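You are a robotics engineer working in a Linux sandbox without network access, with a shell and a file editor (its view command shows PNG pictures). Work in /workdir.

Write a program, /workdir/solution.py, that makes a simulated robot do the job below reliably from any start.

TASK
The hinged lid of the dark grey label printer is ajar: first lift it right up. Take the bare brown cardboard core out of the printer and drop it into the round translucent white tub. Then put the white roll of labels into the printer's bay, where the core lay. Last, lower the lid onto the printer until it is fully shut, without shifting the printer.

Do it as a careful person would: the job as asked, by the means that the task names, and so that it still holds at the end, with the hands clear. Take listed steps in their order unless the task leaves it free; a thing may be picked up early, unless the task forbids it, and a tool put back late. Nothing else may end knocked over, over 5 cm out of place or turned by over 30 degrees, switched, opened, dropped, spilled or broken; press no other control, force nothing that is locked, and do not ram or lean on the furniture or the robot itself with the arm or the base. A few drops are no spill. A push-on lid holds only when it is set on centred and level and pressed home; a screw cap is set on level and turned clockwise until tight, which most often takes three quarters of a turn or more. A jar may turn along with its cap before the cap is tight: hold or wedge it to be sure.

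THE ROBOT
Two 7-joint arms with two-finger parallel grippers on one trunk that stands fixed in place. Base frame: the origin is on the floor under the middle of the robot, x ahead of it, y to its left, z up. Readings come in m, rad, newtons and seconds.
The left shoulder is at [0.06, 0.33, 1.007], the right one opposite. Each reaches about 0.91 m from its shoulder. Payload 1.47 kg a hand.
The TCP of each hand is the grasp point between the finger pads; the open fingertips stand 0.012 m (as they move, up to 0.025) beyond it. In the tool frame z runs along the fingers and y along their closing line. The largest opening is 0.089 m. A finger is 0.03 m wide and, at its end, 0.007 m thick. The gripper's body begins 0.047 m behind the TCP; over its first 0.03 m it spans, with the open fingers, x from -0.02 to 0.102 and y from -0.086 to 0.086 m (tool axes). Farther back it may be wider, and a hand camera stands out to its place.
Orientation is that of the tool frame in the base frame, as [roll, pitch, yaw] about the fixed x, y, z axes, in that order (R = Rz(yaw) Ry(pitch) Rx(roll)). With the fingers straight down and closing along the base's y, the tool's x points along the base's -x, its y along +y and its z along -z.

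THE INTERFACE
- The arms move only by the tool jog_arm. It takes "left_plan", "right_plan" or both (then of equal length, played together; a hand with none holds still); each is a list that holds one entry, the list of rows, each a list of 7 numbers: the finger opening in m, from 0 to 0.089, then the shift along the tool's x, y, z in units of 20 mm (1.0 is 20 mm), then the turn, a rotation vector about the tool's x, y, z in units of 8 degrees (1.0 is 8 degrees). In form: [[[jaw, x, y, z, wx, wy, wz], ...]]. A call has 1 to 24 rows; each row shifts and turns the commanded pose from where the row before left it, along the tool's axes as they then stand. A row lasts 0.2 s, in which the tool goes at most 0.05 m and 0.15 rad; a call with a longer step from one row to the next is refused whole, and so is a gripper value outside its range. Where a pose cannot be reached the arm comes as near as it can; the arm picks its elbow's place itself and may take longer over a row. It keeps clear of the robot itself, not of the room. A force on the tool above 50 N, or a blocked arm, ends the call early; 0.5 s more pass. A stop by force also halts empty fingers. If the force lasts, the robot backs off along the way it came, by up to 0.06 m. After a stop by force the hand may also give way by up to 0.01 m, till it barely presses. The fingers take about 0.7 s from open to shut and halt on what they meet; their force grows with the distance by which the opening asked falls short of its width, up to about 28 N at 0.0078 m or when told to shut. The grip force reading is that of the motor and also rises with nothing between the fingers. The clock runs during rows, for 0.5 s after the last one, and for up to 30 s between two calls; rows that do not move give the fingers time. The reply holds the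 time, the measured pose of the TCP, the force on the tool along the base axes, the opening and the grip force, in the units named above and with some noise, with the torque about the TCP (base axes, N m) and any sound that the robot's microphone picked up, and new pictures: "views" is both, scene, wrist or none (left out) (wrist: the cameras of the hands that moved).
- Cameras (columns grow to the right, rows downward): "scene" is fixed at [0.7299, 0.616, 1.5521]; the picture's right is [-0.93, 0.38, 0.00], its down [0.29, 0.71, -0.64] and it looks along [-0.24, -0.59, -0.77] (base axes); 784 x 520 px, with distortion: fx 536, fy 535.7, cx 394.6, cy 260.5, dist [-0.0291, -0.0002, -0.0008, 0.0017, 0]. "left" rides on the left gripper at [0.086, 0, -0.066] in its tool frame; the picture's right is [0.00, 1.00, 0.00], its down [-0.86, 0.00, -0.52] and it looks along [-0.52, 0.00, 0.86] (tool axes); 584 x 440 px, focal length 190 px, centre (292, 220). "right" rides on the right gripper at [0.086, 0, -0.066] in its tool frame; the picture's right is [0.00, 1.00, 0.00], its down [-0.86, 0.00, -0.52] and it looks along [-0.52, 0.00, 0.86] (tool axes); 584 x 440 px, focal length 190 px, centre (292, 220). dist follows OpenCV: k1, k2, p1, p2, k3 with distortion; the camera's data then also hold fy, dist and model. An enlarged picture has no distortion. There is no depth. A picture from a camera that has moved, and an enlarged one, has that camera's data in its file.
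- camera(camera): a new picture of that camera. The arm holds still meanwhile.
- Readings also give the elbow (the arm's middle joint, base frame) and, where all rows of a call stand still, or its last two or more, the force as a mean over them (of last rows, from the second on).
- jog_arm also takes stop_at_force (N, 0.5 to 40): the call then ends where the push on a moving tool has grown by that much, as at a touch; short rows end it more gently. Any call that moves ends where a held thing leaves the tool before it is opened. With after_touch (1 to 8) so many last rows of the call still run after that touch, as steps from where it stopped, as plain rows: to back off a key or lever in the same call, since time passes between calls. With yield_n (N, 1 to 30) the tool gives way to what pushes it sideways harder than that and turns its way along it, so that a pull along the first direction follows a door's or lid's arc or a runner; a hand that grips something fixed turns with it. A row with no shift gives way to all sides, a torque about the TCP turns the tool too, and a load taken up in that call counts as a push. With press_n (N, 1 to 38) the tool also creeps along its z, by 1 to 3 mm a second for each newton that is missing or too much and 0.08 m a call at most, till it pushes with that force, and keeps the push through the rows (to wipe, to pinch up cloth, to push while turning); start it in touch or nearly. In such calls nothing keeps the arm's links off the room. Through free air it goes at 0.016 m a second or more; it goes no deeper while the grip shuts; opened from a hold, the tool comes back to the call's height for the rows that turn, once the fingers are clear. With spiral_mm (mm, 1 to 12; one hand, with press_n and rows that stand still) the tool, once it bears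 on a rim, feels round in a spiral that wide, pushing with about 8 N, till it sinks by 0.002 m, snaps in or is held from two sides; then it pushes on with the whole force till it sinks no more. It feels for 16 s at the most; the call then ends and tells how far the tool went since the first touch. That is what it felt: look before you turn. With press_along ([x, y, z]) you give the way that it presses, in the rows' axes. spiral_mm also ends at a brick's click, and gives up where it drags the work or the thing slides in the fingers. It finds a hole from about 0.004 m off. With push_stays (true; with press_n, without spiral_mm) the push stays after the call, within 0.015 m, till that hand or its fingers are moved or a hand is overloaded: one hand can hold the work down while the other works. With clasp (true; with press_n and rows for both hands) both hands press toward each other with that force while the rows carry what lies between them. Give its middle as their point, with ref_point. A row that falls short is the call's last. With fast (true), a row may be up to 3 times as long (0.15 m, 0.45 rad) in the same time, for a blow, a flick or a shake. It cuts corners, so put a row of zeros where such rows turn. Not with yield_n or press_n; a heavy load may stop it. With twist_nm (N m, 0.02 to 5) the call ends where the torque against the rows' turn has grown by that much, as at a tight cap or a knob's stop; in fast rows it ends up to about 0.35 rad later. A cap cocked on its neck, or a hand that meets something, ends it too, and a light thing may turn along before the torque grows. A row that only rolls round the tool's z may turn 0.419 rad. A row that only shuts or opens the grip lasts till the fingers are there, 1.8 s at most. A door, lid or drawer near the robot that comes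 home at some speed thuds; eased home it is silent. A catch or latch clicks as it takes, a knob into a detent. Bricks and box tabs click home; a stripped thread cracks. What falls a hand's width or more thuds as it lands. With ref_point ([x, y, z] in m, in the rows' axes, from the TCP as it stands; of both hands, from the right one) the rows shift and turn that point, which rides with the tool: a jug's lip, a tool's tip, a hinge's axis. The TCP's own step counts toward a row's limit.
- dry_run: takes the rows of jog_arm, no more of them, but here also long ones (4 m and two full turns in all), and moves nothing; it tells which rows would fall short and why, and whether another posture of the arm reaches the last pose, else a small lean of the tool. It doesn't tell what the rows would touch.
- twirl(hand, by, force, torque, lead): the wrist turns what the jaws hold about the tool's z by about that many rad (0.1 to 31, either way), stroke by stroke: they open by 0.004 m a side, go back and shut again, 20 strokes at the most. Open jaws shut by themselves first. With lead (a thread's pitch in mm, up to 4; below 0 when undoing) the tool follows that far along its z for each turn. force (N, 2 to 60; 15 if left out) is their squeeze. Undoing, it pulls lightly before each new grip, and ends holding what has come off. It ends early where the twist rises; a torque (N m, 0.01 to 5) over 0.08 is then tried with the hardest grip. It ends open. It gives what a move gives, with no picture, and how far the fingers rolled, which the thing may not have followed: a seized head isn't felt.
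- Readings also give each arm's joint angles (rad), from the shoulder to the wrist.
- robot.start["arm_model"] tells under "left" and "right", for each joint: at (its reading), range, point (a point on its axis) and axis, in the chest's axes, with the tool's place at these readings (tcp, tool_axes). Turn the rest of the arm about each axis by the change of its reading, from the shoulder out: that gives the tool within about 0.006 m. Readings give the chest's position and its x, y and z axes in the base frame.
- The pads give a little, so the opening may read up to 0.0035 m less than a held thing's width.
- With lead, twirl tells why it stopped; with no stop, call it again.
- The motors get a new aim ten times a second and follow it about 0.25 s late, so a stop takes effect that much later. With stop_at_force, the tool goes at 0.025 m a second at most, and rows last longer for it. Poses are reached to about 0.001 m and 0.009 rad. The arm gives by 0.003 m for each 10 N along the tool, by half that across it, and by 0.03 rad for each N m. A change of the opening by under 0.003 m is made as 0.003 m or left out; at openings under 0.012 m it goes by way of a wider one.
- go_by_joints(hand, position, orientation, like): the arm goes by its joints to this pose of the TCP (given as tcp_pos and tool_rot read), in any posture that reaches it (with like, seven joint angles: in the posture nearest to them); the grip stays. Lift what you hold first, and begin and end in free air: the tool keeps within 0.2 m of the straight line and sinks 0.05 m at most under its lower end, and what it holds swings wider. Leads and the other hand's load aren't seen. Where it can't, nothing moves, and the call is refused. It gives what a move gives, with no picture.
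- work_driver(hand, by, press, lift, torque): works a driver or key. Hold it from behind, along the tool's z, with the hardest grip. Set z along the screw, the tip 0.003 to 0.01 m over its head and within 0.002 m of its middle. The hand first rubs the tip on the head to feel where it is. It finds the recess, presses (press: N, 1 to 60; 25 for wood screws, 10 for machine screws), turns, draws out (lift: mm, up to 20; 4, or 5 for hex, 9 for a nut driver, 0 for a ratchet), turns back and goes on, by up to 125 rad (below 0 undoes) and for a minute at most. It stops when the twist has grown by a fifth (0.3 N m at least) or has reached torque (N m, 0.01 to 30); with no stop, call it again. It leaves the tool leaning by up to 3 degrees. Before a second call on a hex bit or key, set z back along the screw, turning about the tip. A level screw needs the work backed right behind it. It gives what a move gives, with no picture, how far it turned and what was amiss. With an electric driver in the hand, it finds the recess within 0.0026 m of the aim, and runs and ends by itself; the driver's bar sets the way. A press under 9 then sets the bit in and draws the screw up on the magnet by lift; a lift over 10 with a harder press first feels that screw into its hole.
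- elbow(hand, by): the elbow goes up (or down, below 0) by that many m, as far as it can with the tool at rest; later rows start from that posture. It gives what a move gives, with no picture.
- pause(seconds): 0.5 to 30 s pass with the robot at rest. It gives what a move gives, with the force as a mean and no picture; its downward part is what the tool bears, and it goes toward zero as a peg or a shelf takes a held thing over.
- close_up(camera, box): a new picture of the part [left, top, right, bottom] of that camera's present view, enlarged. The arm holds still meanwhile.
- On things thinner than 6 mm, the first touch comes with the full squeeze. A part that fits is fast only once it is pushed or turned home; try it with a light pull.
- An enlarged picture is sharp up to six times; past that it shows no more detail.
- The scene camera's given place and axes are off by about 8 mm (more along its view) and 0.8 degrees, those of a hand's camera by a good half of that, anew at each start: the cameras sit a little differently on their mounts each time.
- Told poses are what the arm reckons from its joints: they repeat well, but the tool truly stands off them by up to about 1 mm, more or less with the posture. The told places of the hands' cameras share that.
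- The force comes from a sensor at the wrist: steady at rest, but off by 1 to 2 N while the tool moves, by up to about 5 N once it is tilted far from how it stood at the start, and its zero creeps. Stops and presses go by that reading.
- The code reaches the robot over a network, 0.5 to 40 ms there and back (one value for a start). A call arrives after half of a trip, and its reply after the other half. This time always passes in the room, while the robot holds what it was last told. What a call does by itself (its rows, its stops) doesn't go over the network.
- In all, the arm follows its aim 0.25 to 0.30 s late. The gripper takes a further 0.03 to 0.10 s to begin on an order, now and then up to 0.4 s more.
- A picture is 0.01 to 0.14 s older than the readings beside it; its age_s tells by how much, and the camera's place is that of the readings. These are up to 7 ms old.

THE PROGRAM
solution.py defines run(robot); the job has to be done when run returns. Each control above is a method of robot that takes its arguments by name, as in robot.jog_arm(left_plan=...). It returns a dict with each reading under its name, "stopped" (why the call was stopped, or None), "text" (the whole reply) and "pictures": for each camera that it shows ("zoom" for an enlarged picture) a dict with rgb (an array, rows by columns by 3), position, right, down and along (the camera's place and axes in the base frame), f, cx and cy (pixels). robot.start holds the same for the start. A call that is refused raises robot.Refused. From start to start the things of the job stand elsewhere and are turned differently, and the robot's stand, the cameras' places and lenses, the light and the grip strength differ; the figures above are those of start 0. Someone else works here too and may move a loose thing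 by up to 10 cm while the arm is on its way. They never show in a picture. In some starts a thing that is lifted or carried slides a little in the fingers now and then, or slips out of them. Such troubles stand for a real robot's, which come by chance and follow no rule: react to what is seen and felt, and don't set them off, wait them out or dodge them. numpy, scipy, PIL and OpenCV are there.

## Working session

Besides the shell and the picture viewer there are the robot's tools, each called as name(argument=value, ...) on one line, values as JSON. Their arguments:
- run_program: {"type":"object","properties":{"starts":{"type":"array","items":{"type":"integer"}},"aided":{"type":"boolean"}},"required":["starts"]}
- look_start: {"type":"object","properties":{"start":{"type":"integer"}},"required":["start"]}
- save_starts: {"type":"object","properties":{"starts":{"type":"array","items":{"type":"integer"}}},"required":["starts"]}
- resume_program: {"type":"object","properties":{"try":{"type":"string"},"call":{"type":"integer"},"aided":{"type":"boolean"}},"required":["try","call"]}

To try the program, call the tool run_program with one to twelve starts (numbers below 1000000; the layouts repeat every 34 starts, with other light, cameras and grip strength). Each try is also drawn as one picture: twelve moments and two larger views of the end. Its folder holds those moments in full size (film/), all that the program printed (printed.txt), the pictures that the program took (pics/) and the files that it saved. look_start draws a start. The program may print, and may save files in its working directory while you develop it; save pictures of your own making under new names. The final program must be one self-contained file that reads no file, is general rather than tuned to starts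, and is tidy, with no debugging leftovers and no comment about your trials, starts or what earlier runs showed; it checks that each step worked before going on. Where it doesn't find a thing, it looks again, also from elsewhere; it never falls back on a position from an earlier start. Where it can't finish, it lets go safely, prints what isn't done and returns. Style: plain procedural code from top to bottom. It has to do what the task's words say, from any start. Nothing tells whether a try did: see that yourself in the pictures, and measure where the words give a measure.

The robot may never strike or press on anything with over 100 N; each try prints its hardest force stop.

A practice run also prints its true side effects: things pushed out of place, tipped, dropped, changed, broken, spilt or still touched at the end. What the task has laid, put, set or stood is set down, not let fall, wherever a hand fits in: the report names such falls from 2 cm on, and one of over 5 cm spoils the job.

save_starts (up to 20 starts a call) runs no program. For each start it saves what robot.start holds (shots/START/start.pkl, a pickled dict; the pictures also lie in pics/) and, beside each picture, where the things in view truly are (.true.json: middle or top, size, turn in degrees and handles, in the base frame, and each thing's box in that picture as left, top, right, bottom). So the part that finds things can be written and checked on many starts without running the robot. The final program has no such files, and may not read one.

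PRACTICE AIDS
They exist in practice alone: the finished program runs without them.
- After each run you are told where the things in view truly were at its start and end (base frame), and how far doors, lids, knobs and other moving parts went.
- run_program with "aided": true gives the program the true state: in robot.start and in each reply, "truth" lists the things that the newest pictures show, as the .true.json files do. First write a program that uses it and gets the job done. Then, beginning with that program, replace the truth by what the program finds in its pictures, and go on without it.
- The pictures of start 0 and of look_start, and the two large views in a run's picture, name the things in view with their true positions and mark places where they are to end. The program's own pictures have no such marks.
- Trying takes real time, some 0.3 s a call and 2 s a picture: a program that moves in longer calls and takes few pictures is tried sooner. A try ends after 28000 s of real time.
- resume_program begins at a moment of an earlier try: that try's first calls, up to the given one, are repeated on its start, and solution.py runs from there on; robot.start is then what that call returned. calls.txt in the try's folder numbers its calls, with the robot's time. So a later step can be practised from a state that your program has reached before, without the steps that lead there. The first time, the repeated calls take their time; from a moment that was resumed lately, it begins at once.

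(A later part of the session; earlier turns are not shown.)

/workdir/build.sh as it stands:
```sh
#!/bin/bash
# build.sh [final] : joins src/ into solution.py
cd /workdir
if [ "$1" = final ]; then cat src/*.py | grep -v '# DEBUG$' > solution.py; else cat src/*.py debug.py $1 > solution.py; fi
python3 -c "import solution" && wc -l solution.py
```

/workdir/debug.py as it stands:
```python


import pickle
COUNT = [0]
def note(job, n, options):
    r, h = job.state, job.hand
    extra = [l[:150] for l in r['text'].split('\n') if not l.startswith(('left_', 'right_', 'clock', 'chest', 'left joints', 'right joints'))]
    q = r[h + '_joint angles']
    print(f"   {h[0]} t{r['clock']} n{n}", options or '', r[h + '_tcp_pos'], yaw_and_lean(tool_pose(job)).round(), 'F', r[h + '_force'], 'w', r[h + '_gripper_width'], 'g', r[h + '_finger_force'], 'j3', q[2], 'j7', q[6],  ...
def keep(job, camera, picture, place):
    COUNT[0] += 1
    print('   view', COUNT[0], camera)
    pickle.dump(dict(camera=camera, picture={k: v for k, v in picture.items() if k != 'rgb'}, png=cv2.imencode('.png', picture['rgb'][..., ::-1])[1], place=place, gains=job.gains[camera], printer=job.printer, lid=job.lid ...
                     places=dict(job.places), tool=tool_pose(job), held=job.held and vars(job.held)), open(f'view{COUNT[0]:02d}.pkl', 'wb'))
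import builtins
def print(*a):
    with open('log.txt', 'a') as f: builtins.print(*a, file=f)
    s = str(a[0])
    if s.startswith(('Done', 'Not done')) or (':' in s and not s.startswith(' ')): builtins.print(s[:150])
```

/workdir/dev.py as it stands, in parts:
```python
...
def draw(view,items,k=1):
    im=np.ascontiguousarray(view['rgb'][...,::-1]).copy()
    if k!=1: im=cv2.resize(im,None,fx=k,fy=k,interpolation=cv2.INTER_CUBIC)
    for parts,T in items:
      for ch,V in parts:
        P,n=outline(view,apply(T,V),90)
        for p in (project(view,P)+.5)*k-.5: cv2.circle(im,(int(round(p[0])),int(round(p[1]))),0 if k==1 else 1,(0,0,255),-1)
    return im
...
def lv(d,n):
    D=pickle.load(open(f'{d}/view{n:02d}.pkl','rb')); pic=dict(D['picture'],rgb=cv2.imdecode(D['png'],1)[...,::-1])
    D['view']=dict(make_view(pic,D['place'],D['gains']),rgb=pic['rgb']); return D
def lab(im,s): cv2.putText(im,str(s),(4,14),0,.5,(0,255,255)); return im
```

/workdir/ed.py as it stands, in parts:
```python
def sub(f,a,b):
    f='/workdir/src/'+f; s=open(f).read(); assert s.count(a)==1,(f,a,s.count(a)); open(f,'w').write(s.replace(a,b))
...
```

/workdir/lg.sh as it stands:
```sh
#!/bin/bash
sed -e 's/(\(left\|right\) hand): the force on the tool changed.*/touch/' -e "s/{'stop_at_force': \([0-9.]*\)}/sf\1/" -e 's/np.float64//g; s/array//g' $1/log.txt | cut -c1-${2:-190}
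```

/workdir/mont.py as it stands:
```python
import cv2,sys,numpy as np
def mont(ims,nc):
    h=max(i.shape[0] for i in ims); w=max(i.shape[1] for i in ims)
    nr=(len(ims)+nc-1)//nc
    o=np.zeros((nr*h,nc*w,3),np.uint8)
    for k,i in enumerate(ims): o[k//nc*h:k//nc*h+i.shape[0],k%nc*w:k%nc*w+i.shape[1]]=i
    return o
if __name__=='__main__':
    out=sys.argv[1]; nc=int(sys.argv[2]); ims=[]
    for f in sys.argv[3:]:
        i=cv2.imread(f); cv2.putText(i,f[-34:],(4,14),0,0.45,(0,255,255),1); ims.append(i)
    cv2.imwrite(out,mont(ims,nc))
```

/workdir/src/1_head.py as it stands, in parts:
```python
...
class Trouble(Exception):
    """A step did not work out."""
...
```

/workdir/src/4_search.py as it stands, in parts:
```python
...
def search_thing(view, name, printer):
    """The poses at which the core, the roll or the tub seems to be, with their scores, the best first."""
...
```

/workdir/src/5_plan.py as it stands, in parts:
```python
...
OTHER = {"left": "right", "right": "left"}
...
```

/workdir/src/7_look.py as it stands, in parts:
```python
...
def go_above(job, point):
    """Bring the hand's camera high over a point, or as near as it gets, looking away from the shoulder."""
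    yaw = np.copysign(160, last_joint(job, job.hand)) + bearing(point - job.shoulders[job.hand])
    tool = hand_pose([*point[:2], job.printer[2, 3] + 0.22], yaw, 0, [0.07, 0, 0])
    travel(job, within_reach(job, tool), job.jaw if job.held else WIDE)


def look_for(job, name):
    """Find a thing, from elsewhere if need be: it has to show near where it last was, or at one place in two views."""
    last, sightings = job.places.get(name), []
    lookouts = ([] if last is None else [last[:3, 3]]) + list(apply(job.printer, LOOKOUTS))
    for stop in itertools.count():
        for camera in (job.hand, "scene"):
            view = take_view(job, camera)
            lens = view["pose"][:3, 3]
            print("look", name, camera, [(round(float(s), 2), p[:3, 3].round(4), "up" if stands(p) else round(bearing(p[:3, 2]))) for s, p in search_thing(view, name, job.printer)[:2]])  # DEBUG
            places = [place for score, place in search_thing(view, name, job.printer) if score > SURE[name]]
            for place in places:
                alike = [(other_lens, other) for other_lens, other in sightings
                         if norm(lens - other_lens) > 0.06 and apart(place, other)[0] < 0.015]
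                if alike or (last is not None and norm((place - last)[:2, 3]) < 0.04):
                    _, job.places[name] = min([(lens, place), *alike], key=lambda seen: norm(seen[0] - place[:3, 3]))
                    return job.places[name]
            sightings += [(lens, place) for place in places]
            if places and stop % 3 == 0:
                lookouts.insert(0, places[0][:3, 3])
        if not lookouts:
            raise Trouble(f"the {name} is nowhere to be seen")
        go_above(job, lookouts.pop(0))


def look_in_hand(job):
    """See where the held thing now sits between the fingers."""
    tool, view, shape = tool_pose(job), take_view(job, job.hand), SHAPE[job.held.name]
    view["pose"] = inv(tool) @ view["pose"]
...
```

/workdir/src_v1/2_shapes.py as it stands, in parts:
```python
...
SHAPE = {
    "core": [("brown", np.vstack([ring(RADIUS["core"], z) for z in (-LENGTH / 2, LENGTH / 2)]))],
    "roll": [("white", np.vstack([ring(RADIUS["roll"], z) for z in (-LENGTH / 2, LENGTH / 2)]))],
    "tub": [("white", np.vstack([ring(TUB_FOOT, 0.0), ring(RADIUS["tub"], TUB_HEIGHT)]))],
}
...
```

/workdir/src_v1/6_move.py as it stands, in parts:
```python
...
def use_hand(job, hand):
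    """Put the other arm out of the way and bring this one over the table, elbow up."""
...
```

```bash
cd /workdir && cat src/8_*.py; ./lg.sh runs/019_start78 160 | sed -n 76,120p
```

```text
# ---------------------------------------------------------------- taking and setting down

SQUEEZE = {"core": 0.0042, "roll": 0.008}


def close_in(job, name, plan):
    """Go over the pose that plan gives for a thing, and plan anew until a look from there finds it where it was."""
    steady = False
    for _ in range(6):
        choice, place = plan(), job.places[name]
        print("plan", name, round(choice.cost, 2), choice.tool[:3, 3].round(4), yaw_and_lean(choice.tool).round(), round(np.degrees(choice.tool[2, 1])), round(choice.jaw, 3))  # DEBUG
        if choice.cost == np.inf:
            raise Trouble(f"the {job.hand} hand cannot get at the {name}")
        above = moved(choice.tool, UP * HOVER)
        distance, angle = apart(tool_pose(job), above)
        if distance < 0.015 and angle < 10 and choice.jaw == job.jaw:
            follow(job, [above])
        else:
            travel(job, above, choice.jaw)
        if steady:
            return choice
        steady = apart(place, look_for(job, name))[0] < 0.008
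    raise Trouble(f"the {name} does not keep its place")


def pick_up(job, name):
    """Take the core or the roll and lift it."""
    grip = close_in(job, name, lambda: best_grip(job, job.hand, name, job.places[name]))
    try:
        if not follow(job, [moved(grip.tool, UP * 0.006)], 0.004, touch=3):
            follow(job, [moved(grip.tool, -UP * 0.002)], 0.001, touch=3)
        if tool_pose(job)[2, 3] > grip.tool[2, 3] + 0.005:
            raise Trouble(f"the fingers met something on their way down to the {name}")
        job.held = SimpleNamespace(name=name, width=grip.width, taken_at=grip.tool,
                                   place=inv(tool_pose(job)) @ job.places[name])
        set_jaw(job, grip.width - SQUEEZE[name])
    except Trouble:
        set_jaw(job, grip.jaw)
        raise
    finally:
        follow(job, [moved(grip.tool, UP * HOVER)], 0.01)


def lay_down(job, tool):
    """Lower the held thing until it rests, which it should at about this pose, and let go."""
    if not follow(job, [moved(tool, UP * 0.008)], 0.004, touch=4):
        follow(job, [moved(tool, -UP * 0.006)], 0.001, touch=3)
    print("rest", (tool_pose(job) - tool)[:3, 3].round(4))  # DEBUG
    if tool_pose(job)[2, 3] > tool[2, 3] + 0.01:
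        raise Trouble(f"the {job.held.name} met something on its way down")
    let_go(job)


def let_go(job):
    set_jaw(job, give_up_held(job).width + 0.006)
    follow(job, [moved(tool_pose(job), UP * HOVER)], 0.01)


def bare_spots(job):
    """Points of the table beside the printer round which the near views show nothing but table."""
    spots = apply(job.printer, grid(np.arange(-0.2, 0.21, 0.02), np.arange(0, 0.2, 0.02), 0))
    steps = np.linspace(-0.04, 0.04, 9)
    patches = spots[:, None] + grid(steps, steps, 0)
    bare = np.zeros(len(spots), bool)
    for view in job.table_views:
        shades = sample(view["white"], project(view, patches))
        bare |= (in_sight(view, patches) & (abs(shades - np.percentile(shades, 30)) < 0.12)).all(1)
    return [spot for spot, patch in zip(spots[bare], patches[bare]) if room(job, patch + UP * 0.035) > 0.02]


def put_aside(job):
    """Lay the held thing on the table, where the arm that is nearest its goal can take it anew; else put it back."""
    held = job.held
    goal = job.places["tub"] if held.name == "core" else job.printer
    taker = min(HANDS, key=lambda hand: norm(goal[:3, 3] - job.shoulders[hand]))
    # A thing that stood on end is tipped so far that it comes to lie.
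    lean = -60 if stands(held.taken_at @ held.place) else yaw_and_lean(held.taken_at)[1]
    lowest = apply(hand_pose(np.zeros(3), 0, lean, held.place[:3, 3]) @ held.place, SHAPE[held.name][0][1])[:, 2].min()
    options = [SimpleNamespace(cost=50, tool=held.taken_at)]
    for spot, yaw in itertools.product(bare_spots(job), range(0, 360, 30)):
        tool = hand_pose(spot - UP * lowest, yaw, lean, held.place[:3, 3])
        far = max(0, norm((spot - job.shoulders[taker])[:2]) - 0.64)
        cost = entry_cost(job, job.hand, tool, WIDE, 0.01) + 60 * far + 5 * apart(tool, tool_pose(job))[0]
        options.append(SimpleNamespace(cost=cost, tool=tool))
    tool = cheapest(options).tool
    print("aside", len(options), round(cheapest(options).cost, 2), tool[:3, 3].round(3), yaw_and_lean(tool).round())  # DEBUG
    travel(job, moved(tool, UP * HOVER), job.jaw)
    lay_down(job, tool)


# ---------------------------------------------------------------- the steps of the job

def lid_hand(job):
    """The hand that works the lid best."""
    poses = [lifting_pose(job, 20), *(lowering_pose(job, angle) for angle in (124, 60, 5))]
    return min(HANDS, key=lambda hand: sum(min(5, strain(job, hand, tool)) for tool in poses)
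               + 20 * norm(arm_line(job, hand, poses[1])))


def find_printer(job):
    """Spot the printer from afar, park the hand that is farther from it and measure it with the other."""
    if job.printer is not None:
        rise_clear(job)
    spot_printer(job)
    hand = lid_hand(job)
    job.hand = OTHER[hand]
    use_hand(job, hand)
    measure_printer(job)


def see_lid(job):
    """Look from the front at how the lid stands."""
    view = front_view(job)
    if printer_in_place(job, view):
        job.lid = search_lid([view, take_view(job, "scene")], job.printer)
    print("lid", job.lid)  # DEBUG


def lift_lid(job):
    """Hook the shut fingers under the lid's tab and swing it up to its stop."""
    hook, stop = lifting_pose(job, job.lid - 8), lifting_pose(job, LID_OPEN + 2.5)
    arc = [lifting_pose(job, angle) for angle in np.arange(job.lid - 4, LID_OPEN - 4, 3)]
    travel(job, hook @ pose([0, 0, -0.05]), 0.0)
    if not printer_in_place(job, take_view(job, job.hand)):
        raise Trouble("the printer has moved")
    hooked = not follow(job, [hook], 0.004, touch=4)
    if hooked and not follow(job, arc, 0.005, touch=8):
        follow(job, [stop], 0.001, touch=2.5)
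    at_stop = apart(tool_pose(job), stop)[0] < 0.012
    follow(job, [tool_pose(job) @ pose([0.005 if hooked else 0, 0, -0.05])], 0.01)
    job.lid = LID_OPEN
    see_lid(job)
    if not at_stop or job.lid < LID_OPEN:
        raise Trouble("the lid is not right up")


def seat(job, name):
    """The pose of the core or the roll as it lies in the middle of the bay."""
    return job.printer @ pose(UP * (BAY_FLOOR + RADIUS[name]), Y * 90)


def core_in_tub(job):
    return norm((look_for(job, "core") - look_for(job, "tub"))[:2, 3]) < TUB_FOOT


def drop_core(job):
    """Take the core by its ends and let it go inside the tub."""
    job.places.setdefault("core", seat(job, "core"))
    if core_in_tub(job):
        return
    costs = {hand: min(100, best_grip(job, hand, "core", job.places["core"]).cost) + 2 * (hand != job.hand)
             + min(20, best_drop(job, hand, [0, 0, 0.02], LENGTH).cost) for hand in HANDS}
    print("costs", costs)  # DEBUG
    use_hand(job, min(costs, key=costs.get))
    pick_up(job, "core")
    look_in_hand(job)
    drop = close_in(job, "tub", lambda: best_drop(job, job.hand, job.held.place[:3, 3], job.held.width))
    if follow(job, [drop.tool], 0.005, touch=4):
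        raise Trouble("the fingers met the tub")
    let_go(job)
    rise_clear(job)
    if not core_in_tub(job):
        raise Trouble("the core lies outside the tub")


def load_roll(job):
    """Take the roll by its ends and lay it in the middle of the bay, along the hinge."""
    roll = look_for(job, "roll")
    costs = {hand: min(100, best_grip(job, hand, "roll", roll).cost) + 2 * (hand != job.hand)
             + min(20, best_grip(job, hand, "roll", seat(job, "roll")).cost) for hand in HANDS}
    print("costs", costs)  # DEBUG
    # A roll that has slipped into the bay is laid anew, unless the fingers cannot get at it.
    if support(job.printer, roll[:3, 3]) == BAY_FLOOR and (min(costs.values()) >= 100 or job.tries_left < 3):
        return
    use_hand(job, min(costs, key=costs.get))
    pick_up(job, "roll")
    if job.held.width != LENGTH:
        raise Trouble("the roll has to be taken anew by its ends")
    for _ in range(3):
        grip = best_grip(job, job.hand, "roll", seat(job, "roll"))
        print("seat", round(grip.cost, 2), grip.tool[:3, 3].round(4), yaw_and_lean(grip.tool).round(), grip.width, grip.jaw)  # DEBUG
        if grip.cost == np.inf or grip.width != LENGTH:
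            raise Trouble(f"the {job.hand} arm does not reach into the bay")
        travel(job, moved(grip.tool, UP * 0.08), job.jaw)
        if printer_in_place(job, take_view(job, job.hand)):
            break
    else:
        raise Trouble("the printer does not keep its place")
    look_in_hand(job)
    tool = hand_pose(seat(job, "roll")[:3, 3], *yaw_and_lean(grip.tool), job.held.place[:3, 3] * [1, 0, 1])
    follow(job, [moved(tool, UP * 0.07)], 0.005)
    lay_down(job, tool)
    see_lid(job)
    if support(job.printer, look_for(job, "roll")[:3, 3]) != BAY_FLOOR:
        raise Trouble("the roll does not lie in the bay")


def press_home(job):
    """Press on the lid, harder each time, until its catch clicks or it is felt to have sunk."""
    inward = -unit(arm_line(job, job.hand, tool_pose(job)) * [1, 1, 0])
    heights = []
    for force in (6, 16, 24, 32, 40):
        # An outstretched arm shoves outward as it bears down, so once in touch it is aimed a little inward.
        slant = 0.12 if heights else 0.0
        follow(job, [moved(tool_pose(job), 0.045 * (slant * inward - UP))], 0.0015, touch=force)
        heights.append(tool_pose(job)[2, 3])
        print("press", force, round(heights[-1] - job.printer[2, 3], 4), job.latched)  # DEBUG
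        if job.latched:
            return
    job.latched = heights[-1] < heights[0] - 0.003


def shut_lid(job):
    """Draw the lid down from behind with the shut fingers, then press it home near its front edge."""
    use_hand(job, lid_hand(job))
    see_lid(job)
    if job.lid > 0:
        job.latched = False
    if not job.latched:
        arc = [lowering_pose(job, angle) for angle in np.arange(min(job.lid + 30, LID_OPEN + 19), 11, -3)]
        travel(job, arc[0] @ pose([0, 0, -0.06]), 0.0)
        if follow(job, arc, 0.006, touch=8):
            follow(job, [tool_pose(job) @ pose([0, 0, -0.04])], 0.01)
            raise Trouble("the lid met something on its way down")
        job.lid = 0.0
        press_home(job)
        see_lid(job)
    if job.lid > 0 or not job.latched:
        raise Trouble("the lid's catch has not taken")


def clear_hands(job):
    rise_clear(job)
    travel(job, beside_shoulder(job, 0.32, 0.05), WIDE)


def attempt(job, step):
    """Try a step until it works out, each time with an empty hand and a known printer."""
    job.tries_left = 8
    while job.tries_left:
        try:
            if job.held:
                put_aside(job)
            if not job.measured:
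                find_printer(job)
            step(job)
            return True
        except (Trouble, job.robot.Refused) as trouble:
            print(f"{step.__name__}: {trouble}")
            job.tries_left -= 1
    return False


def new_job(robot):
    """All that the program knows as it goes."""
    start, arms = robot.start, robot.start["arm_model"]
    return SimpleNamespace(
        robot=robot,
        shoulders={hand: np.add(start["chest position"], arms[hand]["point"][0]) for hand in HANDS},
        senses={hand: np.sign(arms[hand]["axis"][0][2]) for hand in HANDS},
        gains={camera: white_balance(picture["rgb"]) for camera, picture in start["pictures"].items()},
        state=start,                    # the newest readings
        hand="left", jaw=WIDE,          # the hand at work and the opening asked of it
        held=None,                      # what is in its fingers
        mounts={},                      # the measured poses of the hands' cameras in the tool's frame
        scene_turn=np.zeros(3),         # the correction to the scene camera's axes
        sighting=None,                  # the scene camera's line of sight to the printer's key
        table_views=[],                 # near views of the table round the printer
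        printer=None, measured=False,   # the printer's pose, and whether it is known closely
        lid=LID_OPEN, latched=False,    # the lid's angle, and whether its catch has taken
        places={},                      # where the core, the roll and the tub last were
        tries_left=0)


def run(robot):
    job = new_job(robot)
    steps = [(lift_lid, "lift the lid"), (drop_core, "drop the core into the tub"),
             (load_roll, "put the roll into the bay"), (shut_lid, "shut the lid")]
    while steps and attempt(job, steps[0][0]):
        steps.pop(0)
    if job.measured or job.held:
        attempt(job, clear_hands)
    print("Not done: " + ", ".join(text for _, text in steps) if steps else "Done.")
look roll right [(0.27, ([ 0.5384, -0.1326,  0.7662]), 31), (0.15, ([ 0.6173, -0.1964,  0.7662]), 59)]
   view 19 scene
look roll scene [(0.84, ([0.6802, 0.3299, 0.7663]), 124), (0.18, ([1.0064, 0.1633, 0.7662]), 25)]
   r t100.3 n20  [0.537, 0.1519, 0.971] [-153.   -0.] F [0.2, -0.1, -0.3] w 0.0888 g 0.0 j3 0.349 j7 -2.721 
   view 20 right
look roll right [(0.48, ([0.6732, 0.3266, 0.7662]), 124), (0.46, ([0.9958, 0.1649, 0.7662]), 72)]
   view 21 scene
look roll scene [(0.84, ([0.6803, 0.3299, 0.7663]), 123), (0.18, ([1.0083, 0.165 , 0.7662]), 58)]
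   r t104.5 n13  [0.6395, 0.0236, 0.97] [-167.   -0.] F [-0.4, 0.2, 0.1] w 0.0888 g 0.1 j3 0.297 j7 -2.749 
   view 22 right
look roll right [(0.52, ([0.673 , 0.3261, 0.7663]), 124), (0.31, ([ 0.5474, -0.1246,  0.7662]), 32)]
   view 23 scene
look roll scene [(0.84, ([0.6802, 0.33  , 0.7663]), 123), (0.18, ([1.0064, 0.1633, 0.7662]), 25)]
   r t107.7 n8  [0.5883, 0.0966, 0.9699] [-160.    0.] F [0.0, 0.0, 0.1] w 0.0883 g 0.0 j3 0.33 j7 -2.724 
   view 24 right
look roll right [(0.35, ([0.6724, 0.3254, 0.7662]), 123), (0.23, ([0.7307, 0.5659, 0.7762]), 'up')]
   view 25 scene
look roll scene [(0.84, ([0.6802, 0.33  , 0.7663]), 123), (0.26, ([ 0.5738, -0.1157,  0.7662]), 147)]
   r t110.9 n8  [0.5363, 0.1523, 0.9703] [-153.   -0.] F [0.0, 0.2, -0.1] w 0.0883 g 0.1 j3 0.36 j7 -2.721 
   view 26 right
look roll right [(0.5, ([0.6724, 0.3263, 0.7662]), 124), (0.46, ([0.9949, 0.1669, 0.7662]), 73)]
   view 27 scene
look roll scene [(0.84, ([0.6802, 0.33  , 0.7663]), 123), (0.19, ([1.0083, 0.1648, 0.7662]), 58)]
   r t115.1 n13  [0.5223, -0.011, 0.9709] [-163.   -0.] F [0.0, 0.2, -0.1] w 0.0888 g 0.0 j3 0.309 j7 -2.768 
   view 28 right
look roll right [(0.39, ([ 0.5435, -0.1249,  0.7662]), 32), (0.32, ([0.5805, 0.1047, 0.7662]), 45)]
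   view 29 scene
look roll scene [(0.84, ([0.6802, 0.33  , 0.7663]), 123), (0.19, ([1.0082, 0.1647, 0.7662]), 58)]
   r t119.9 n16  [0.6673, -0.176, 0.969] [176.  -0.] F [0.0, 0.0, -0.1] w 0.0883 g 0.0 j3 0.164 j7 -2.782 
   view 30 right
look roll right [(0.28, ([0.9098, 0.1413, 0.7662]), 134), (0.14, ([ 0.5474, -0.2663,  0.7662]), 135)]
   view 31 scene
look roll scene [(0.84, ([0.6803, 0.3298, 0.7663]), 123), (0.21, ([1.0062, 0.1631, 0.7662]), 26)]
   r t126.2 n23  [0.536, 0.152, 0.97] [-153.   -0.] F [-0.1, 0.0, -0.3] w 0.0883 g 0.1 j3 0.298 j7 -2.731 
   view 32 right
look roll right [(0.43, ([0.6729, 0.3265, 0.7662]), 125), (0.23, ([0.8783, 0.1748, 0.7662]), 134)]
   view 33 scene
look roll scene [(0.84, ([0.6803, 0.3299, 0.7663]), 123), (0.27, ([ 0.5587, -0.1116,  0.7662]), 9)]
   r t131.0 n16  [0.6696, -0.0253, 0.9698] [-172.    0.] F [0.0, 0.0, -0.1] w 0.0883 g 0.0 j3 0.234 j7 -2.761 
   view 34 right
look roll right [(0.53, ([0.6732, 0.3257, 0.7663]), 124), (0.24, ([ 0.5532, -0.1238,  0.7662]), 32)]
   view 35 scene
look roll scene [(0.84, ([0.6802, 0.33  , 0.7663]), 123), (0.18, ([1.0064, 0.1633, 0.7662]), 25)]
load_roll: the roll is nowhere to be seen
   view 36 right
```

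```bash
cd /workdir && ./lg.sh runs/019_start78 160 | sed -n 120,160p; ls runs/019_start78 | head -80; ls runs/019_start78/pics | head -80; cat dev.py
```

```text
   view 36 right
look roll right [(0.44, ([0.6732, 0.3253, 0.7663]), 124), (0.21, ([ 0.554 , -0.1235,  0.7662]), 32)]
   view 37 scene
look roll scene [(0.84, ([0.6802, 0.33  , 0.7663]), 123), (0.18, ([1.0064, 0.1633, 0.7662]), 25)]
   r t137.0 n16  [0.5361, 0.1529, 0.9697] [-153.   -0.] F [0.0, 0.0, -0.3] w 0.0883 g 0.1 j3 0.321 j7 -2.728 
   view 38 right
look roll right [(0.49, ([0.6726, 0.3268, 0.7662]), 124), (0.46, ([0.9948, 0.1655, 0.7662]), 71)]
   view 39 scene
look roll scene [(0.84, ([0.6803, 0.3299, 0.7663]), 123), (0.22, ([1.0079, 0.1645, 0.7662]), 56)]
   r t141.2 n13  [0.64, 0.0227, 0.9706] [-167.    0.] F [0.3, 0.2, -0.2] w 0.0883 g 0.1 j3 0.278 j7 -2.756 
   view 40 right
look roll right [(0.56, ([0.673 , 0.3257, 0.7663]), 124), (0.31, ([ 0.5468, -0.125 ,  0.7662]), 32)]
costs {'left': (7.254544427126402), 'right': (103.48238205409986)}
   r t145.4 n5  [0.6318, 0.0188, 0.9998] [-167.    0.] F [-0.1, 0.2, -0.4] w 0.0888 g 0.1 j3 0.281 j7 -2.758 
   r t150.8 n24  [0.4344, -0.3025, 1.0614] [151.  -0.] F [-0.2, 0.1, -0.1] w 0.0888 g 0.2 j3 0.017 j7 -2.566 
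   r t153.0 n8  [0.3802, -0.3903, 1.0776] [140.  -0.] F [0.0, 0.4, -0.1] w 0.0883 g 0.0 j3 -0.106 j7 -2.573 
   l t154.6 n5  [0.3799, 0.3899, 1.0771] [-68.  -0.] F [0.2, 0.1, 0.2] w 0.0888 g 0.1 j3 -0.279 j7 -1.21 
   l t156.3 n5  [0.3798, 0.3897, 1.0768] [ 4. -1.] F [0.0, -0.1, 0.0] w 0.0888 g 0.1 j3 -0.073 j7 -0.068 
   l t157.9 n5  [0.3801, 0.3895, 1.0771] [76. -0.] F [0.0, -0.2, -0.2] w 0.0888 g 0.0 j3 0.131 j7 1.086 
   l t160.8 n0 joints [0.5749, 0.089, 1.0302] [135.  10.] F [0.1, 0.1, 0.6] w 0.0888 g 0.1 j3 -0.017 j7 2.744 
plan roll 1.48 [0.673  0.3257 0.7846] [34.  0.] 0 0.076
   l t166.4 n21  [0.6732, 0.3265, 0.8444] [34.  0.] F [0.2, 0.3, 0.2] w 0.076 g 0.0 j3 0.051 j7 0.618 
   view 41 left
look roll left [(0.83, ([0.674 , 0.3258, 0.7664]), 124), (0.12, ([0.5576, 0.3825, 0.7762]), 'up')]
plan roll 1.07 [0.674  0.3258 0.7847] [34.  0.] 0 0.076
   l t168.1 n2  [0.6741, 0.3255, 0.8446] [34. -0.] F [0.2, -0.1, 0.0] w 0.076 g 0.0 j3 0.045 j7 0.627 
   l t171.7 n15 sf3 [0.6737, 0.3255, 0.7902] [35. -0.] F [0.2, 0.1, 0.3] w 0.076 g 0.0 j3 0.038 j7 0.637 
   l t174.1 n9 sf3 [0.6735, 0.326, 0.7831] [35.  0.] F [0.2, 0.2, -0.2] w 0.076 g 0.0 j3 0.044 j7 0.628 
   l t175.7 n3  [0.6741, 0.326, 0.7835] [35.  0.] F [-0.9, 0.6, 2.6] w 0.0519 g 27.4 j3 0.042 j7 0.63 
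   l t177.9 n8  [0.6739, 0.3261, 0.8437] [34.  0.] F [-0.1, 0.0, -0.3] w 0.0519 g 27.6 j3 0.045 j7 0.616 
seat 3.58 [0.6462 0.0189 0.8045] [135.   0.] 0.052 0.057999999999999996
   l t182.8 n21  [0.6455, 0.0179, 0.8828] [135.   0.] F [0.2, 0.0, -0.2] w 0.0519 g 27.3 j3 -0.195 j7 2.78 
   view 42 left
key [ 0.0004 -0.0006  0.    ] 1.0
   view 43 left
in hand [-0.0013 -0.0006  0.0022] [ 0. -1. -0.] 0.96
   l t184.2 n3  [0.6462, 0.0199, 0.8747] [135.  -0.] F [0.1, -0.3, 0.0] w 0.0519 g 27.2 j3 -0.194 j7 2.777 
   l t188.2 n17 sf4 [0.6449, 0.0184, 0.8144] [135.  -0.] F [0.2, -0.3, -0.1] w 0.0519 g 27.2 j3 -0.183 j7 2.763 
   l t191.7 n17 sf3 [0.6457, 0.0193, 0.8036] [135.  -0.] F [0.3, -0.4, 0.4] w 0.0519 g 27.8 j3 -0.185 j7 2.761 ["stopped in row 15 touch
rest [ 0.0002 -0.0003 -0.0016]
   l t193.1 n3  [0.6457, 0.0193, 0.8036] [135.  -0.] F [0.1, -0.2, 0.1] w 0.058 g 0.0 j3 -0.185 j7 2.761 
calls.txt
film
film.png
log.txt
pics
printed.txt
solution.py
view01.pkl
view02.pkl
view03.pkl
view04.pkl
view05.pkl
view06.pkl
view07.pkl
view08.pkl
view09.pkl
view10.pkl
view11.pkl
view12.pkl
view13.pkl
view14.pkl
view15.pkl
view16.pkl
view17.pkl
view18.pkl
view19.pkl
view20.pkl
view21.pkl
view22.pkl
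view23.pkl
view24.pkl
view25.pkl
view26.pkl
view27.pkl
view28.pkl
view29.pkl
view30.pkl
view31.pkl
view32.pkl
view33.pkl
view34.pkl
view35.pkl
view36.pkl
view37.pkl
view38.pkl
view39.pkl
view40.pkl
view41.pkl
view42.pkl
view43.pkl
view44.pkl
view45.pkl
view46.pkl
view47.pkl
view48.pkl
view49.pkl
view50.pkl
000_left.json
000_left.png
000_right.json
000_right.png
000_scene.json
000_scene.png
001_scene.json
001_scene.png
003_zoom.json
003_zoom.png
006_zoom.json
006_zoom.png
008_zoom.json
008_zoom.png
010_zoom.json
010_zoom.png
014_right.json
014_right.png
017_right.json
017_right.png
019_right.json
019_right.png
029_right.json
029_right.png
030_scene.json
030_scene.png
031_right.json
031_right.png
032_right.json
032_right.png
033_scene.json
033_scene.png
036_right.json
036_right.png
044_right.json
044_right.png
045_right.json
045_right.png
049_right.json
049_right.png
057_right.json
057_right.png
060_right.json
060_right.png
068_right.json
068_right.png
069_right.json
069_right.png
070_right.json
070_right.png
071_scene.json
071_scene.png
074_right.json
074_right.png
075_scene.json
075_scene.png
077_right.json
077_right.png
078_scene.json
078_scene.png
080_right.json
080_right.png
081_scene.json
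081_scene.png
083_right.json
083_right.png
084_scene.json
084_scene.png
086_right.json
086_right.png
087_scene.json
087_scene.png
089_right.json
089_right.png
090_scene.json
090_scene.png
092_right.json
092_right.png
093_scene.json
093_scene.png
import glob,pickle,json,time
from mont import mont
for f in sorted(glob.glob('/workdir/src/*.py')): exec(compile(open(f).read(),f,'exec'))
np.set_printoptions(precision=2,suppress=True,linewidth=170)
def load(d,n): return pickle.load(open(f'{d}/{n}.pkl','rb'))
RUNS=['runs/006_start1']+sorted(glob.glob('runs/007_*'),key=lambda s:int(s.split('start')[1]))
U_=unit([1,1,0]); V_=np.cross(UP,U_)
def true_printer(T):
    c=np.array(T['printer lid']['pivot'])+V_*.051; ref=np.array([0.6817,0.0539,0.75]); d=c-ref
    return frame(ref+U_*np.round(d@U_/.05)*.05+V_*np.round(d@V_/.05)*.05,V_,UP)
def tr(d): return {t['name']:t for t in load(d,'start')['truth']}
def shot_truth(s):
    return {t['name']:t for c in ['left','right','scene'] for t in json.load(open(f'shots/{s}/pics/000_{c}.true.json'))['things']}
def dview(pic,gains,tcp=None,mount=CAMERA):
    cam=frame(pic['position'],pic['down'],pic['along'])
    if tcp is not None:
        tool=cam@inv(CAMERA); tool[:3,3]=tcp; cam=tool@mount
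    return dict(make_view(pic,cam,gains),rgb=pic['rgb'])
def dcalib(d,h):
    D=[load(d,f'f{h[0]}{i}')['pic'] for i in range(4)]
    return fit_camera(make_view(dict(D[0],rgb=np.max([x['rgb'] for x in D],0)),CAMERA,1.0))
def dviews(d,names):
    m=dcalib(d,'left'); g=white_balance(load(d,'start')['pictures']['left']['rgb'])
    return [dview(D['pic'],g,D['read']['left_tcp_pos'],m) for D in [load(d,n) for n in names]]
def draw(view,items,k=1):
    im=np.ascontiguousarray(view['rgb'][...,::-1]).copy()
    if k!=1: im=cv2.resize(im,None,fx=k,fy=k,interpolation=cv2.INTER_CUBIC)
    for parts,T in items:
      for ch,V in parts:
        P,n=outline(view,apply(T,V),90)
        for p in (project(view,P)+.5)*k-.5: cv2.circle(im,(int(round(p[0])),int(round(p[1]))),0 if k==1 else 1,(0,0,255),-1)
    return im
def perr(T,T0):
    E=inv(T0)@T; return np.r_[E[:3,3]*1000,turn_of(E)]
def fullviews(d):
    m=dcalib(d,'left'); g=white_balance(load(d,'start')['pictures']['left']['rgb']); o=[]
    for f,n in zip(sorted(glob.glob(d+'/pics/*left.png'))[1:3],['c0','c1']):
        j=json.load(open(f[:-3]+'json')); j={k:np.array(v) if isinstance(v,list) else v for k,v in j.items()}; j['rgb']=cv2.imread(f)[...,::-1]
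        o.append(dview(j,g,load(d,n)['read']['left_tcp_pos'],m))
    return o
NAMES={'core':'bare label core','roll':'thin used label roll','tub':'weighing tub'}
def terr(name,T,t):
    c=np.array(t['centre'])-UP*(.038 if name=='tub' else 0)
    return np.r_[(T[:3,3]-c)*1000,0 if name=='tub' else (np.degrees(np.arctan2(T[1,2],T[0,2]))-t['yaw']+90)%180-90].round(1)
def lv(d,n):
    D=pickle.load(open(f'{d}/view{n:02d}.pkl','rb')); pic=dict(D['picture'],rgb=cv2.imdecode(D['png'],1)[...,::-1])
    D['view']=dict(make_view(pic,D['place'],D['gains']),rgb=pic['rgb']); return D
def lab(im,s): cv2.putText(im,str(s),(4,14),0,.5,(0,255,255)); return im
```

```bash
cd /workdir && cat > t13.py <<'EOF'
from dev import *
d='runs/019_start78'
ims=[]
for n in (19,20,22,24):
    D=lv(d,n); v=D['view']
    print(D.keys()) if n==19 else None
    r=search_thing(v,'roll',D['printer'])
    print(n,[(round(s,2),p[:3,3].round(3)) for s,p in r[:3]])
    im=draw(v,[(SHAPE['roll'],p) for s,p in r[:2]])
    ims.append(lab(cv2.resize(im,(700,500)),n))
cv2.imwrite('v/r78.png',np.vstack([np.hstack(ims[:2]),np.hstack(ims[2:])]))
EOF
python3 t13.py
```

```text
dict_keys(['camera', 'picture', 'png', 'place', 'gains', 'printer', 'lid', 'places', 'tool', 'held', 'view'])
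19 [(np.float32(0.84), array([0.68, 0.33, 0.77])), (np.float32(0.18), array([1.01, 0.16, 0.77])), (np.float32(0.14), array([0.9 , 0.2 , 0.77]))]
20 [(np.float32(0.48), array([0.67, 0.33, 0.77])), (np.float32(0.46), array([1.  , 0.17, 0.77])), (np.float32(0.23), array([0.88, 0.17, 0.77]))]
22 [(np.float32(0.52), array([0.67, 0.33, 0.77])), (np.float32(0.31), array([ 0.55, -0.12,  0.77])), (np.float32(0.24), array([0.78, 0.51, 0.77]))]
24 [(np.float32(0.35), array([0.67, 0.33, 0.77])), (np.float32(0.23), array([0.73, 0.57, 0.78])), (np.float32(0.14), array([0.74, 0.56, 0.77]))]
```

View /workdir/v/r78.png

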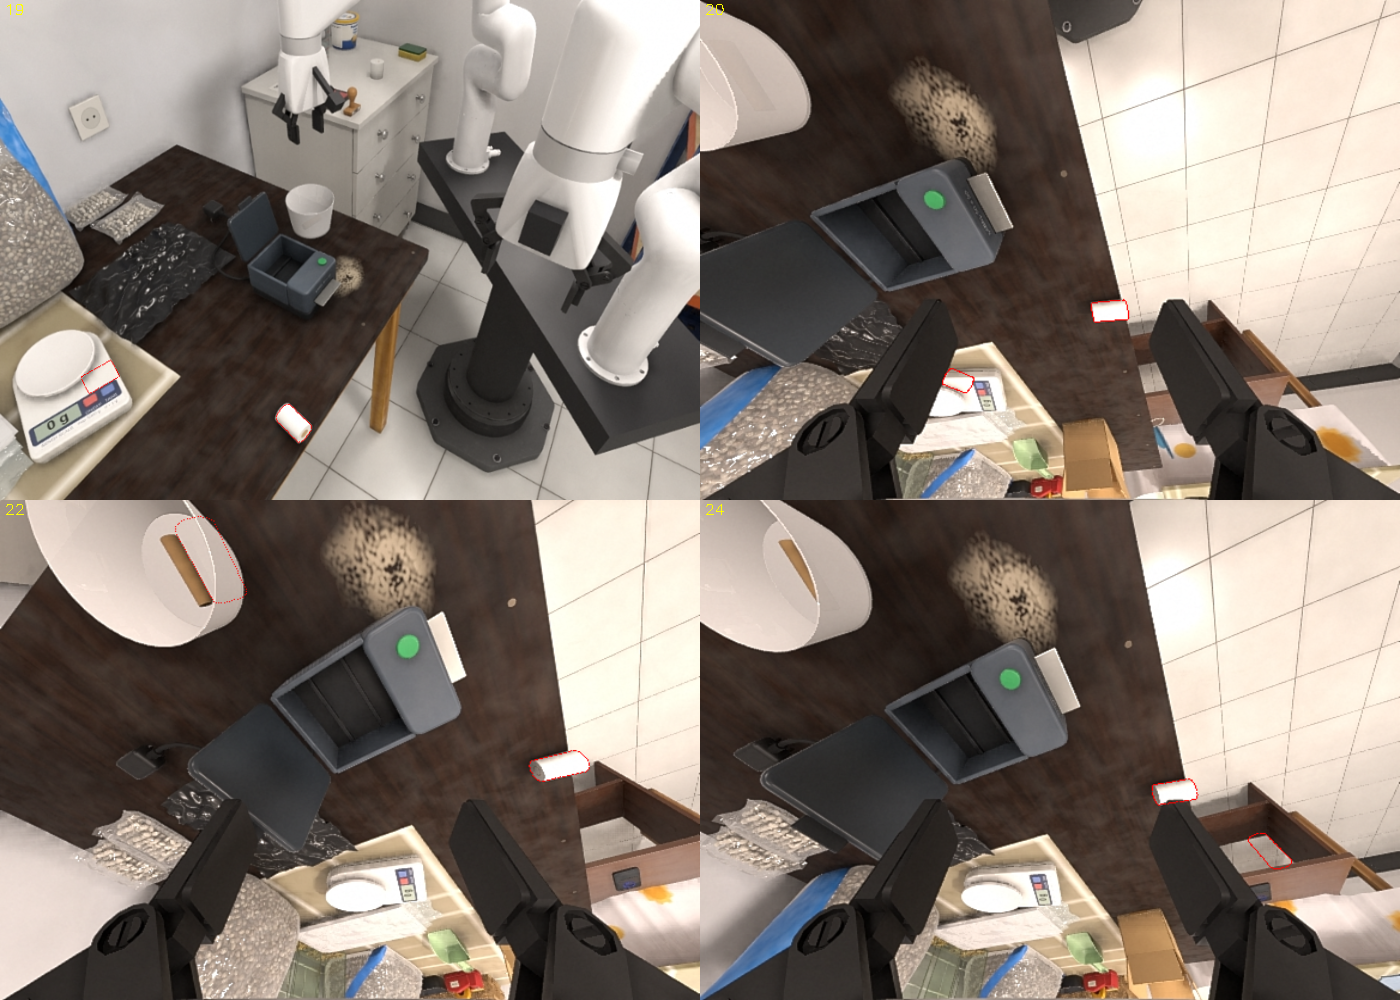

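```bash
cd /workdir && cp -r src src_v2 && python3 - <<'EOF'
from ed import *
sub('src/7_look.py','''        if not lookouts:
            raise Trouble(f"the {name} is nowhere to be seen")
        go_above(job, lookouts.pop(0))
''','''        if not lookouts:
            break
        go_above(job, lookouts.pop(0))
    # The next try looks with the other hand.
    if not job.held:
        use_hand(job, OTHER[job.hand])
    raise Trouble(f"the {name} is nowhere to be seen")
''')
EOF
cat ed.py; sed -n '/^def look_for/,/^def look_in_hand/p' src/7_look.py; ./build.sh
```

```text
def sub(f,a,b):
    f='/workdir/src/'+f; s=open(f).read(); assert s.count(a)==1,(f,a,s.count(a)); open(f,'w').write(s.replace(a,b))
def func(f,name,new):
    import re
    f='/workdir/src/'+f; s=open(f).read()
    m=re.search(r'^def %s\(.*?\n\n\n'%name,s,re.S|re.M); assert m,name
    open(f,'w').write(s[:m.start()]+(new.strip('\n')+'\n\n\n' if new else '')+s[m.end():])
def look_for(job, name):
    """Find a thing, from elsewhere if need be: it has to show near where it last was, or at one place in two views."""
    last, sightings = job.places.get(name), []
    lookouts = ([] if last is None else [last[:3, 3]]) + list(apply(job.printer, LOOKOUTS))
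    for stop in itertools.count():
        for camera in (job.hand, "scene"):
            view = take_view(job, camera)
            lens = view["pose"][:3, 3]
            print("look", name, camera, [(round(float(s), 2), p[:3, 3].round(4), "up" if stands(p) else round(bearing(p[:3, 2]))) for s, p in search_thing(view, name, job.printer)[:2]])  # DEBUG
            places = [place for score, place in search_thing(view, name, job.printer) if score > SURE[name]]
            for place in places:
                alike = [(other_lens, other) for other_lens, other in sightings
                         if norm(lens - other_lens) > 0.06 and apart(place, other)[0] < 0.015]
                if alike or (last is not None and norm((place - last)[:2, 3]) < 0.04):
                    _, job.places[name] = min([(lens, place), *alike], key=lambda seen: norm(seen[0] - place[:3, 3]))
                    return job.places[name]
            sightings += [(lens, place) for place in places]
            if places and stop % 3 == 0:
                lookouts.insert(0, places[0][:3, 3])
        if not lookouts:
            raise Trouble(f"the {name} is nowhere to be seen")
        go_above(job, lookouts.pop(0))


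def look_in_hand(job):
1042 solution.pyTraceback (most recent call last):
  File "<stdin>", line 2, in <module>
  File "/workdir/ed.py", line 2, in sub
    f='/workdir/src/'+f; s=open(f).read(); assert s.count(a)==1,(f,a,s.count(a)); open(f,'w').write(s.replace(a,b))
                           ~~~~^^^
FileNotFoundError: [Errno 2] No such file or directory: '/workdir/src/src/7_look.py'
```

```bash
cd /workdir && python3 - <<'EOF'
from ed import *
sub('7_look.py','''        if not lookouts:
            raise Trouble(f"the {name} is nowhere to be seen")
        go_above(job, lookouts.pop(0))
''','''        if not lookouts:
            break
        go_above(job, lookouts.pop(0))
    # The next try looks with the other hand.
    if not job.held:
        use_hand(job, OTHER[job.hand])
    raise Trouble(f"the {name} is nowhere to be seen")
''')
EOF
./build.sh && grep -n "other hand" solution.py
```

```text
1046 solution.py
726:    # The next try looks with the other hand.
```

run_program(starts=[78])

```text
start 78: the program ran to its end; ended at 209 s after 121 calls; force stops 0; side effects: none; picture: runs/020_start78/film.png
truly, at the start (base frame, m): printer lid middle [0.652, 0.013, 0.848], turned to 24.6 degrees (shut 0.0, open 105.0); bare label core middle [0.646, 0.019, 0.777], turned -135.0 degrees; weighing tub middle [0.561, -0.152, 0.788], turned -45.0 degrees; thin used label roll middle [0.674, 0.326, 0.766], turned 125.0 degrees; printer's roll bay top [0.646, 0.019, 0.77], turned -135.0 degrees; print key middle [0.571, 0.052, 0.826], slid to -0.0 (shut 0.0, open 0.002); label printer middle [0.622, 0.043, 0.787], turned -135.0 degrees
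truly, at the end (base frame, m): printer lid middle [0.647, 0.017, 0.828], turned to -0.0 degrees (shut 0.0, open 105.0); bare label core middle [0.565, -0.156, 0.762], turned -150.0 degrees; weighing tub middle [0.561, -0.152, 0.788], turned -45.0 degrees; thin used label roll middle [0.647, 0.019, 0.786], turned -134.0 degrees; printer's roll bay top [0.646, 0.018, 0.77], turned -135.0 degrees; rubber stamp middle [0.354, -0.58, 0.839], turned -135.0 degrees; print key middle [0.571, 0.052, 0.826], slid to -0.0 (shut 0.0, open 0.002); ink pad middle [0.424, -0.686, 0.808], turned -135.0 degrees; label printer middle [0.622, 0.043, 0.787], turned -135.0 degrees
truly, parts that move: printer lid turns from 0 (shut) to 105 (open) degrees: 24.6 at the start, -0 to 105 on the way, -0 at the end; print key slides from 0 (shut) to 2 (open) mm: -0 at the start, -0 to -0 on the way, -0 at the end; tare key slides from 0 (shut) to 2 (open) mm: -0 at the start, -0 to -0 on the way, -0 at the end; on/off key slides from 0 (shut) to 2 (open) mm: -0 at the start, -0 to -0 on the way, -0 at the end
load_roll: the roll is nowhere to be seen
Done.
```

```bash
cd /workdir && ./lg.sh runs/020_start78 150 | grep -n -A16 -B10 "nowhere"
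```

```text
103-look roll right [(0.43, ([0.6731, 0.3259, 0.7664]), 123), (0.18, ([0.7925, 0.4824, 0.7664]), 139)]
104-   view 33 scene
105-look roll scene [(0.84, ([0.6804, 0.3298, 0.7664]), 123), (0.18, ([1.0065, 0.1633, 0.7664]), 25)]
106-   r t121.0 n5  [0.6576, -0.032, 0.9999] [-172.    0.] F [0.2, -0.1, -0.1] w 0.0883 g 0.0 j3 0.183 j7 -2.775 
107-   r t126.5 n24  [0.4212, -0.334, 1.0653] [147.   0.] F [0.0, -0.1, -0.1] w 0.0883 g 0.1 j3 -0.082 j7 -2.538 
108-   r t128.2 n6  [0.3805, -0.3904, 1.0773] [140.  -0.] F [-0.1, 0.1, -0.3] w 0.0883 g 0.1 j3 -0.155 j7 -2.539 
109-   l t129.9 n5  [0.3804, 0.3898, 1.0767] [-67.  -0.] F [0.0, -0.2, 0.1] w 0.0888 g 0.0 j3 -0.281 j7 -1.208 
110-   l t131.5 n5  [0.3804, 0.3891, 1.0769] [ 5. -0.] F [0.2, -0.2, -0.2] w 0.0888 g 0.0 j3 -0.072 j7 -0.059 
111-   l t133.1 n5  [0.3803, 0.3892, 1.0768] [77. -0.] F [0.4, 0.0, 0.0] w 0.0888 g 0.1 j3 0.127 j7 1.087 
112-   l t135.9 n0 joints [0.5755, 0.0887, 1.0308] [135.  10.] F [0.1, -0.3, 0.3] w 0.0888 g 0.1 j3 -0.026 j7 2.742 
113:load_roll: the roll is nowhere to be seen
114-   view 34 left
115-look roll left [(0.73, ([0.6745, 0.3255, 0.7664]), 124), (0.27, ([ 0.6258, -0.2117,  0.7664]), 92)]
116-   view 35 scene
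117-look roll scene [(0.85, ([0.6803, 0.3299, 0.7664]), 123), (0.19, ([1.0065, 0.1632, 0.7664]), 25)]
118-costs {'left': (4.651162390435539), 'right': (105.44136434693877)}
119-plan roll 1.48 [0.6745 0.3255 0.7847] [34.  0.] 0 0.076
120-   l t143.8 n21  [0.6731, 0.3259, 0.8432] [34.  0.] F [0.2, -0.2, 0.1] w 0.076 g 0.0 j3 0.044 j7 0.621 
121-   view 36 left
122-look roll left [(0.85, ([0.6735, 0.3253, 0.7665]), 125), (0.12, ([0.5596, 0.3815, 0.7764]), 'up')]
123-plan roll 1.07 [0.6735 0.3253 0.7848] [35.  0.] 0 0.076
124-   l t145.5 n2  [0.674, 0.3249, 0.8453] [34. -0.] F [0.8, -0.1, 0.2] w 0.076 g 0.0 j3 0.04 j7 0.63 
125-   l t149.1 n15 sf3 [0.6736, 0.3251, 0.7907] [34.  0.] F [0.2, -0.3, 0.2] w 0.076 g 0.1 j3 0.035 j7 0.634 
126-   l t151.5 n9 sf3 [0.6737, 0.3256, 0.782] [34.  0.] F [0.4, 0.0, 0.0] w 0.076 g 0.0 j3 0.038 j7 0.623 
127-   l t153.1 n3  [0.6737, 0.3255, 0.7821] [34.  0.] F [0.5, -0.2, 0.2] w 0.0519 g 27.4 j3 0.038 j7 0.623 
128-   l t155.3 n8  [0.6729, 0.3254, 0.8456] [34.  0.] F [0.3, -0.4, -0.6] w 0.0519 g 27.1 j3 0.038 j7 0.621 
129-seat 3.58 [0.6463 0.0187 0.8047] [135.   0.] 0.052 0.057999999999999996
```

```bash
cd /workdir && ./build.sh final && grep -c DEBUG solution.py; awk 'length>120' solution.py | wc -l; grep -n "print(\|open(\|pickle\|truth\|note(\|keep(" solution.py; python3 -m pyflakes solution.py 2>&1 | head; md5sum solution.py; cp solution.py final_a.py
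```

```text
1012 solution.py
0
0
978:            print(f"{step.__name__}: {trouble}")
1012:    print("Not done: " + ", ".join(text for _, text in steps) if steps else "Done.")
python3.13: No module named pyflakes
309b32361fac7532d38cb1264841b959  solution.py
```

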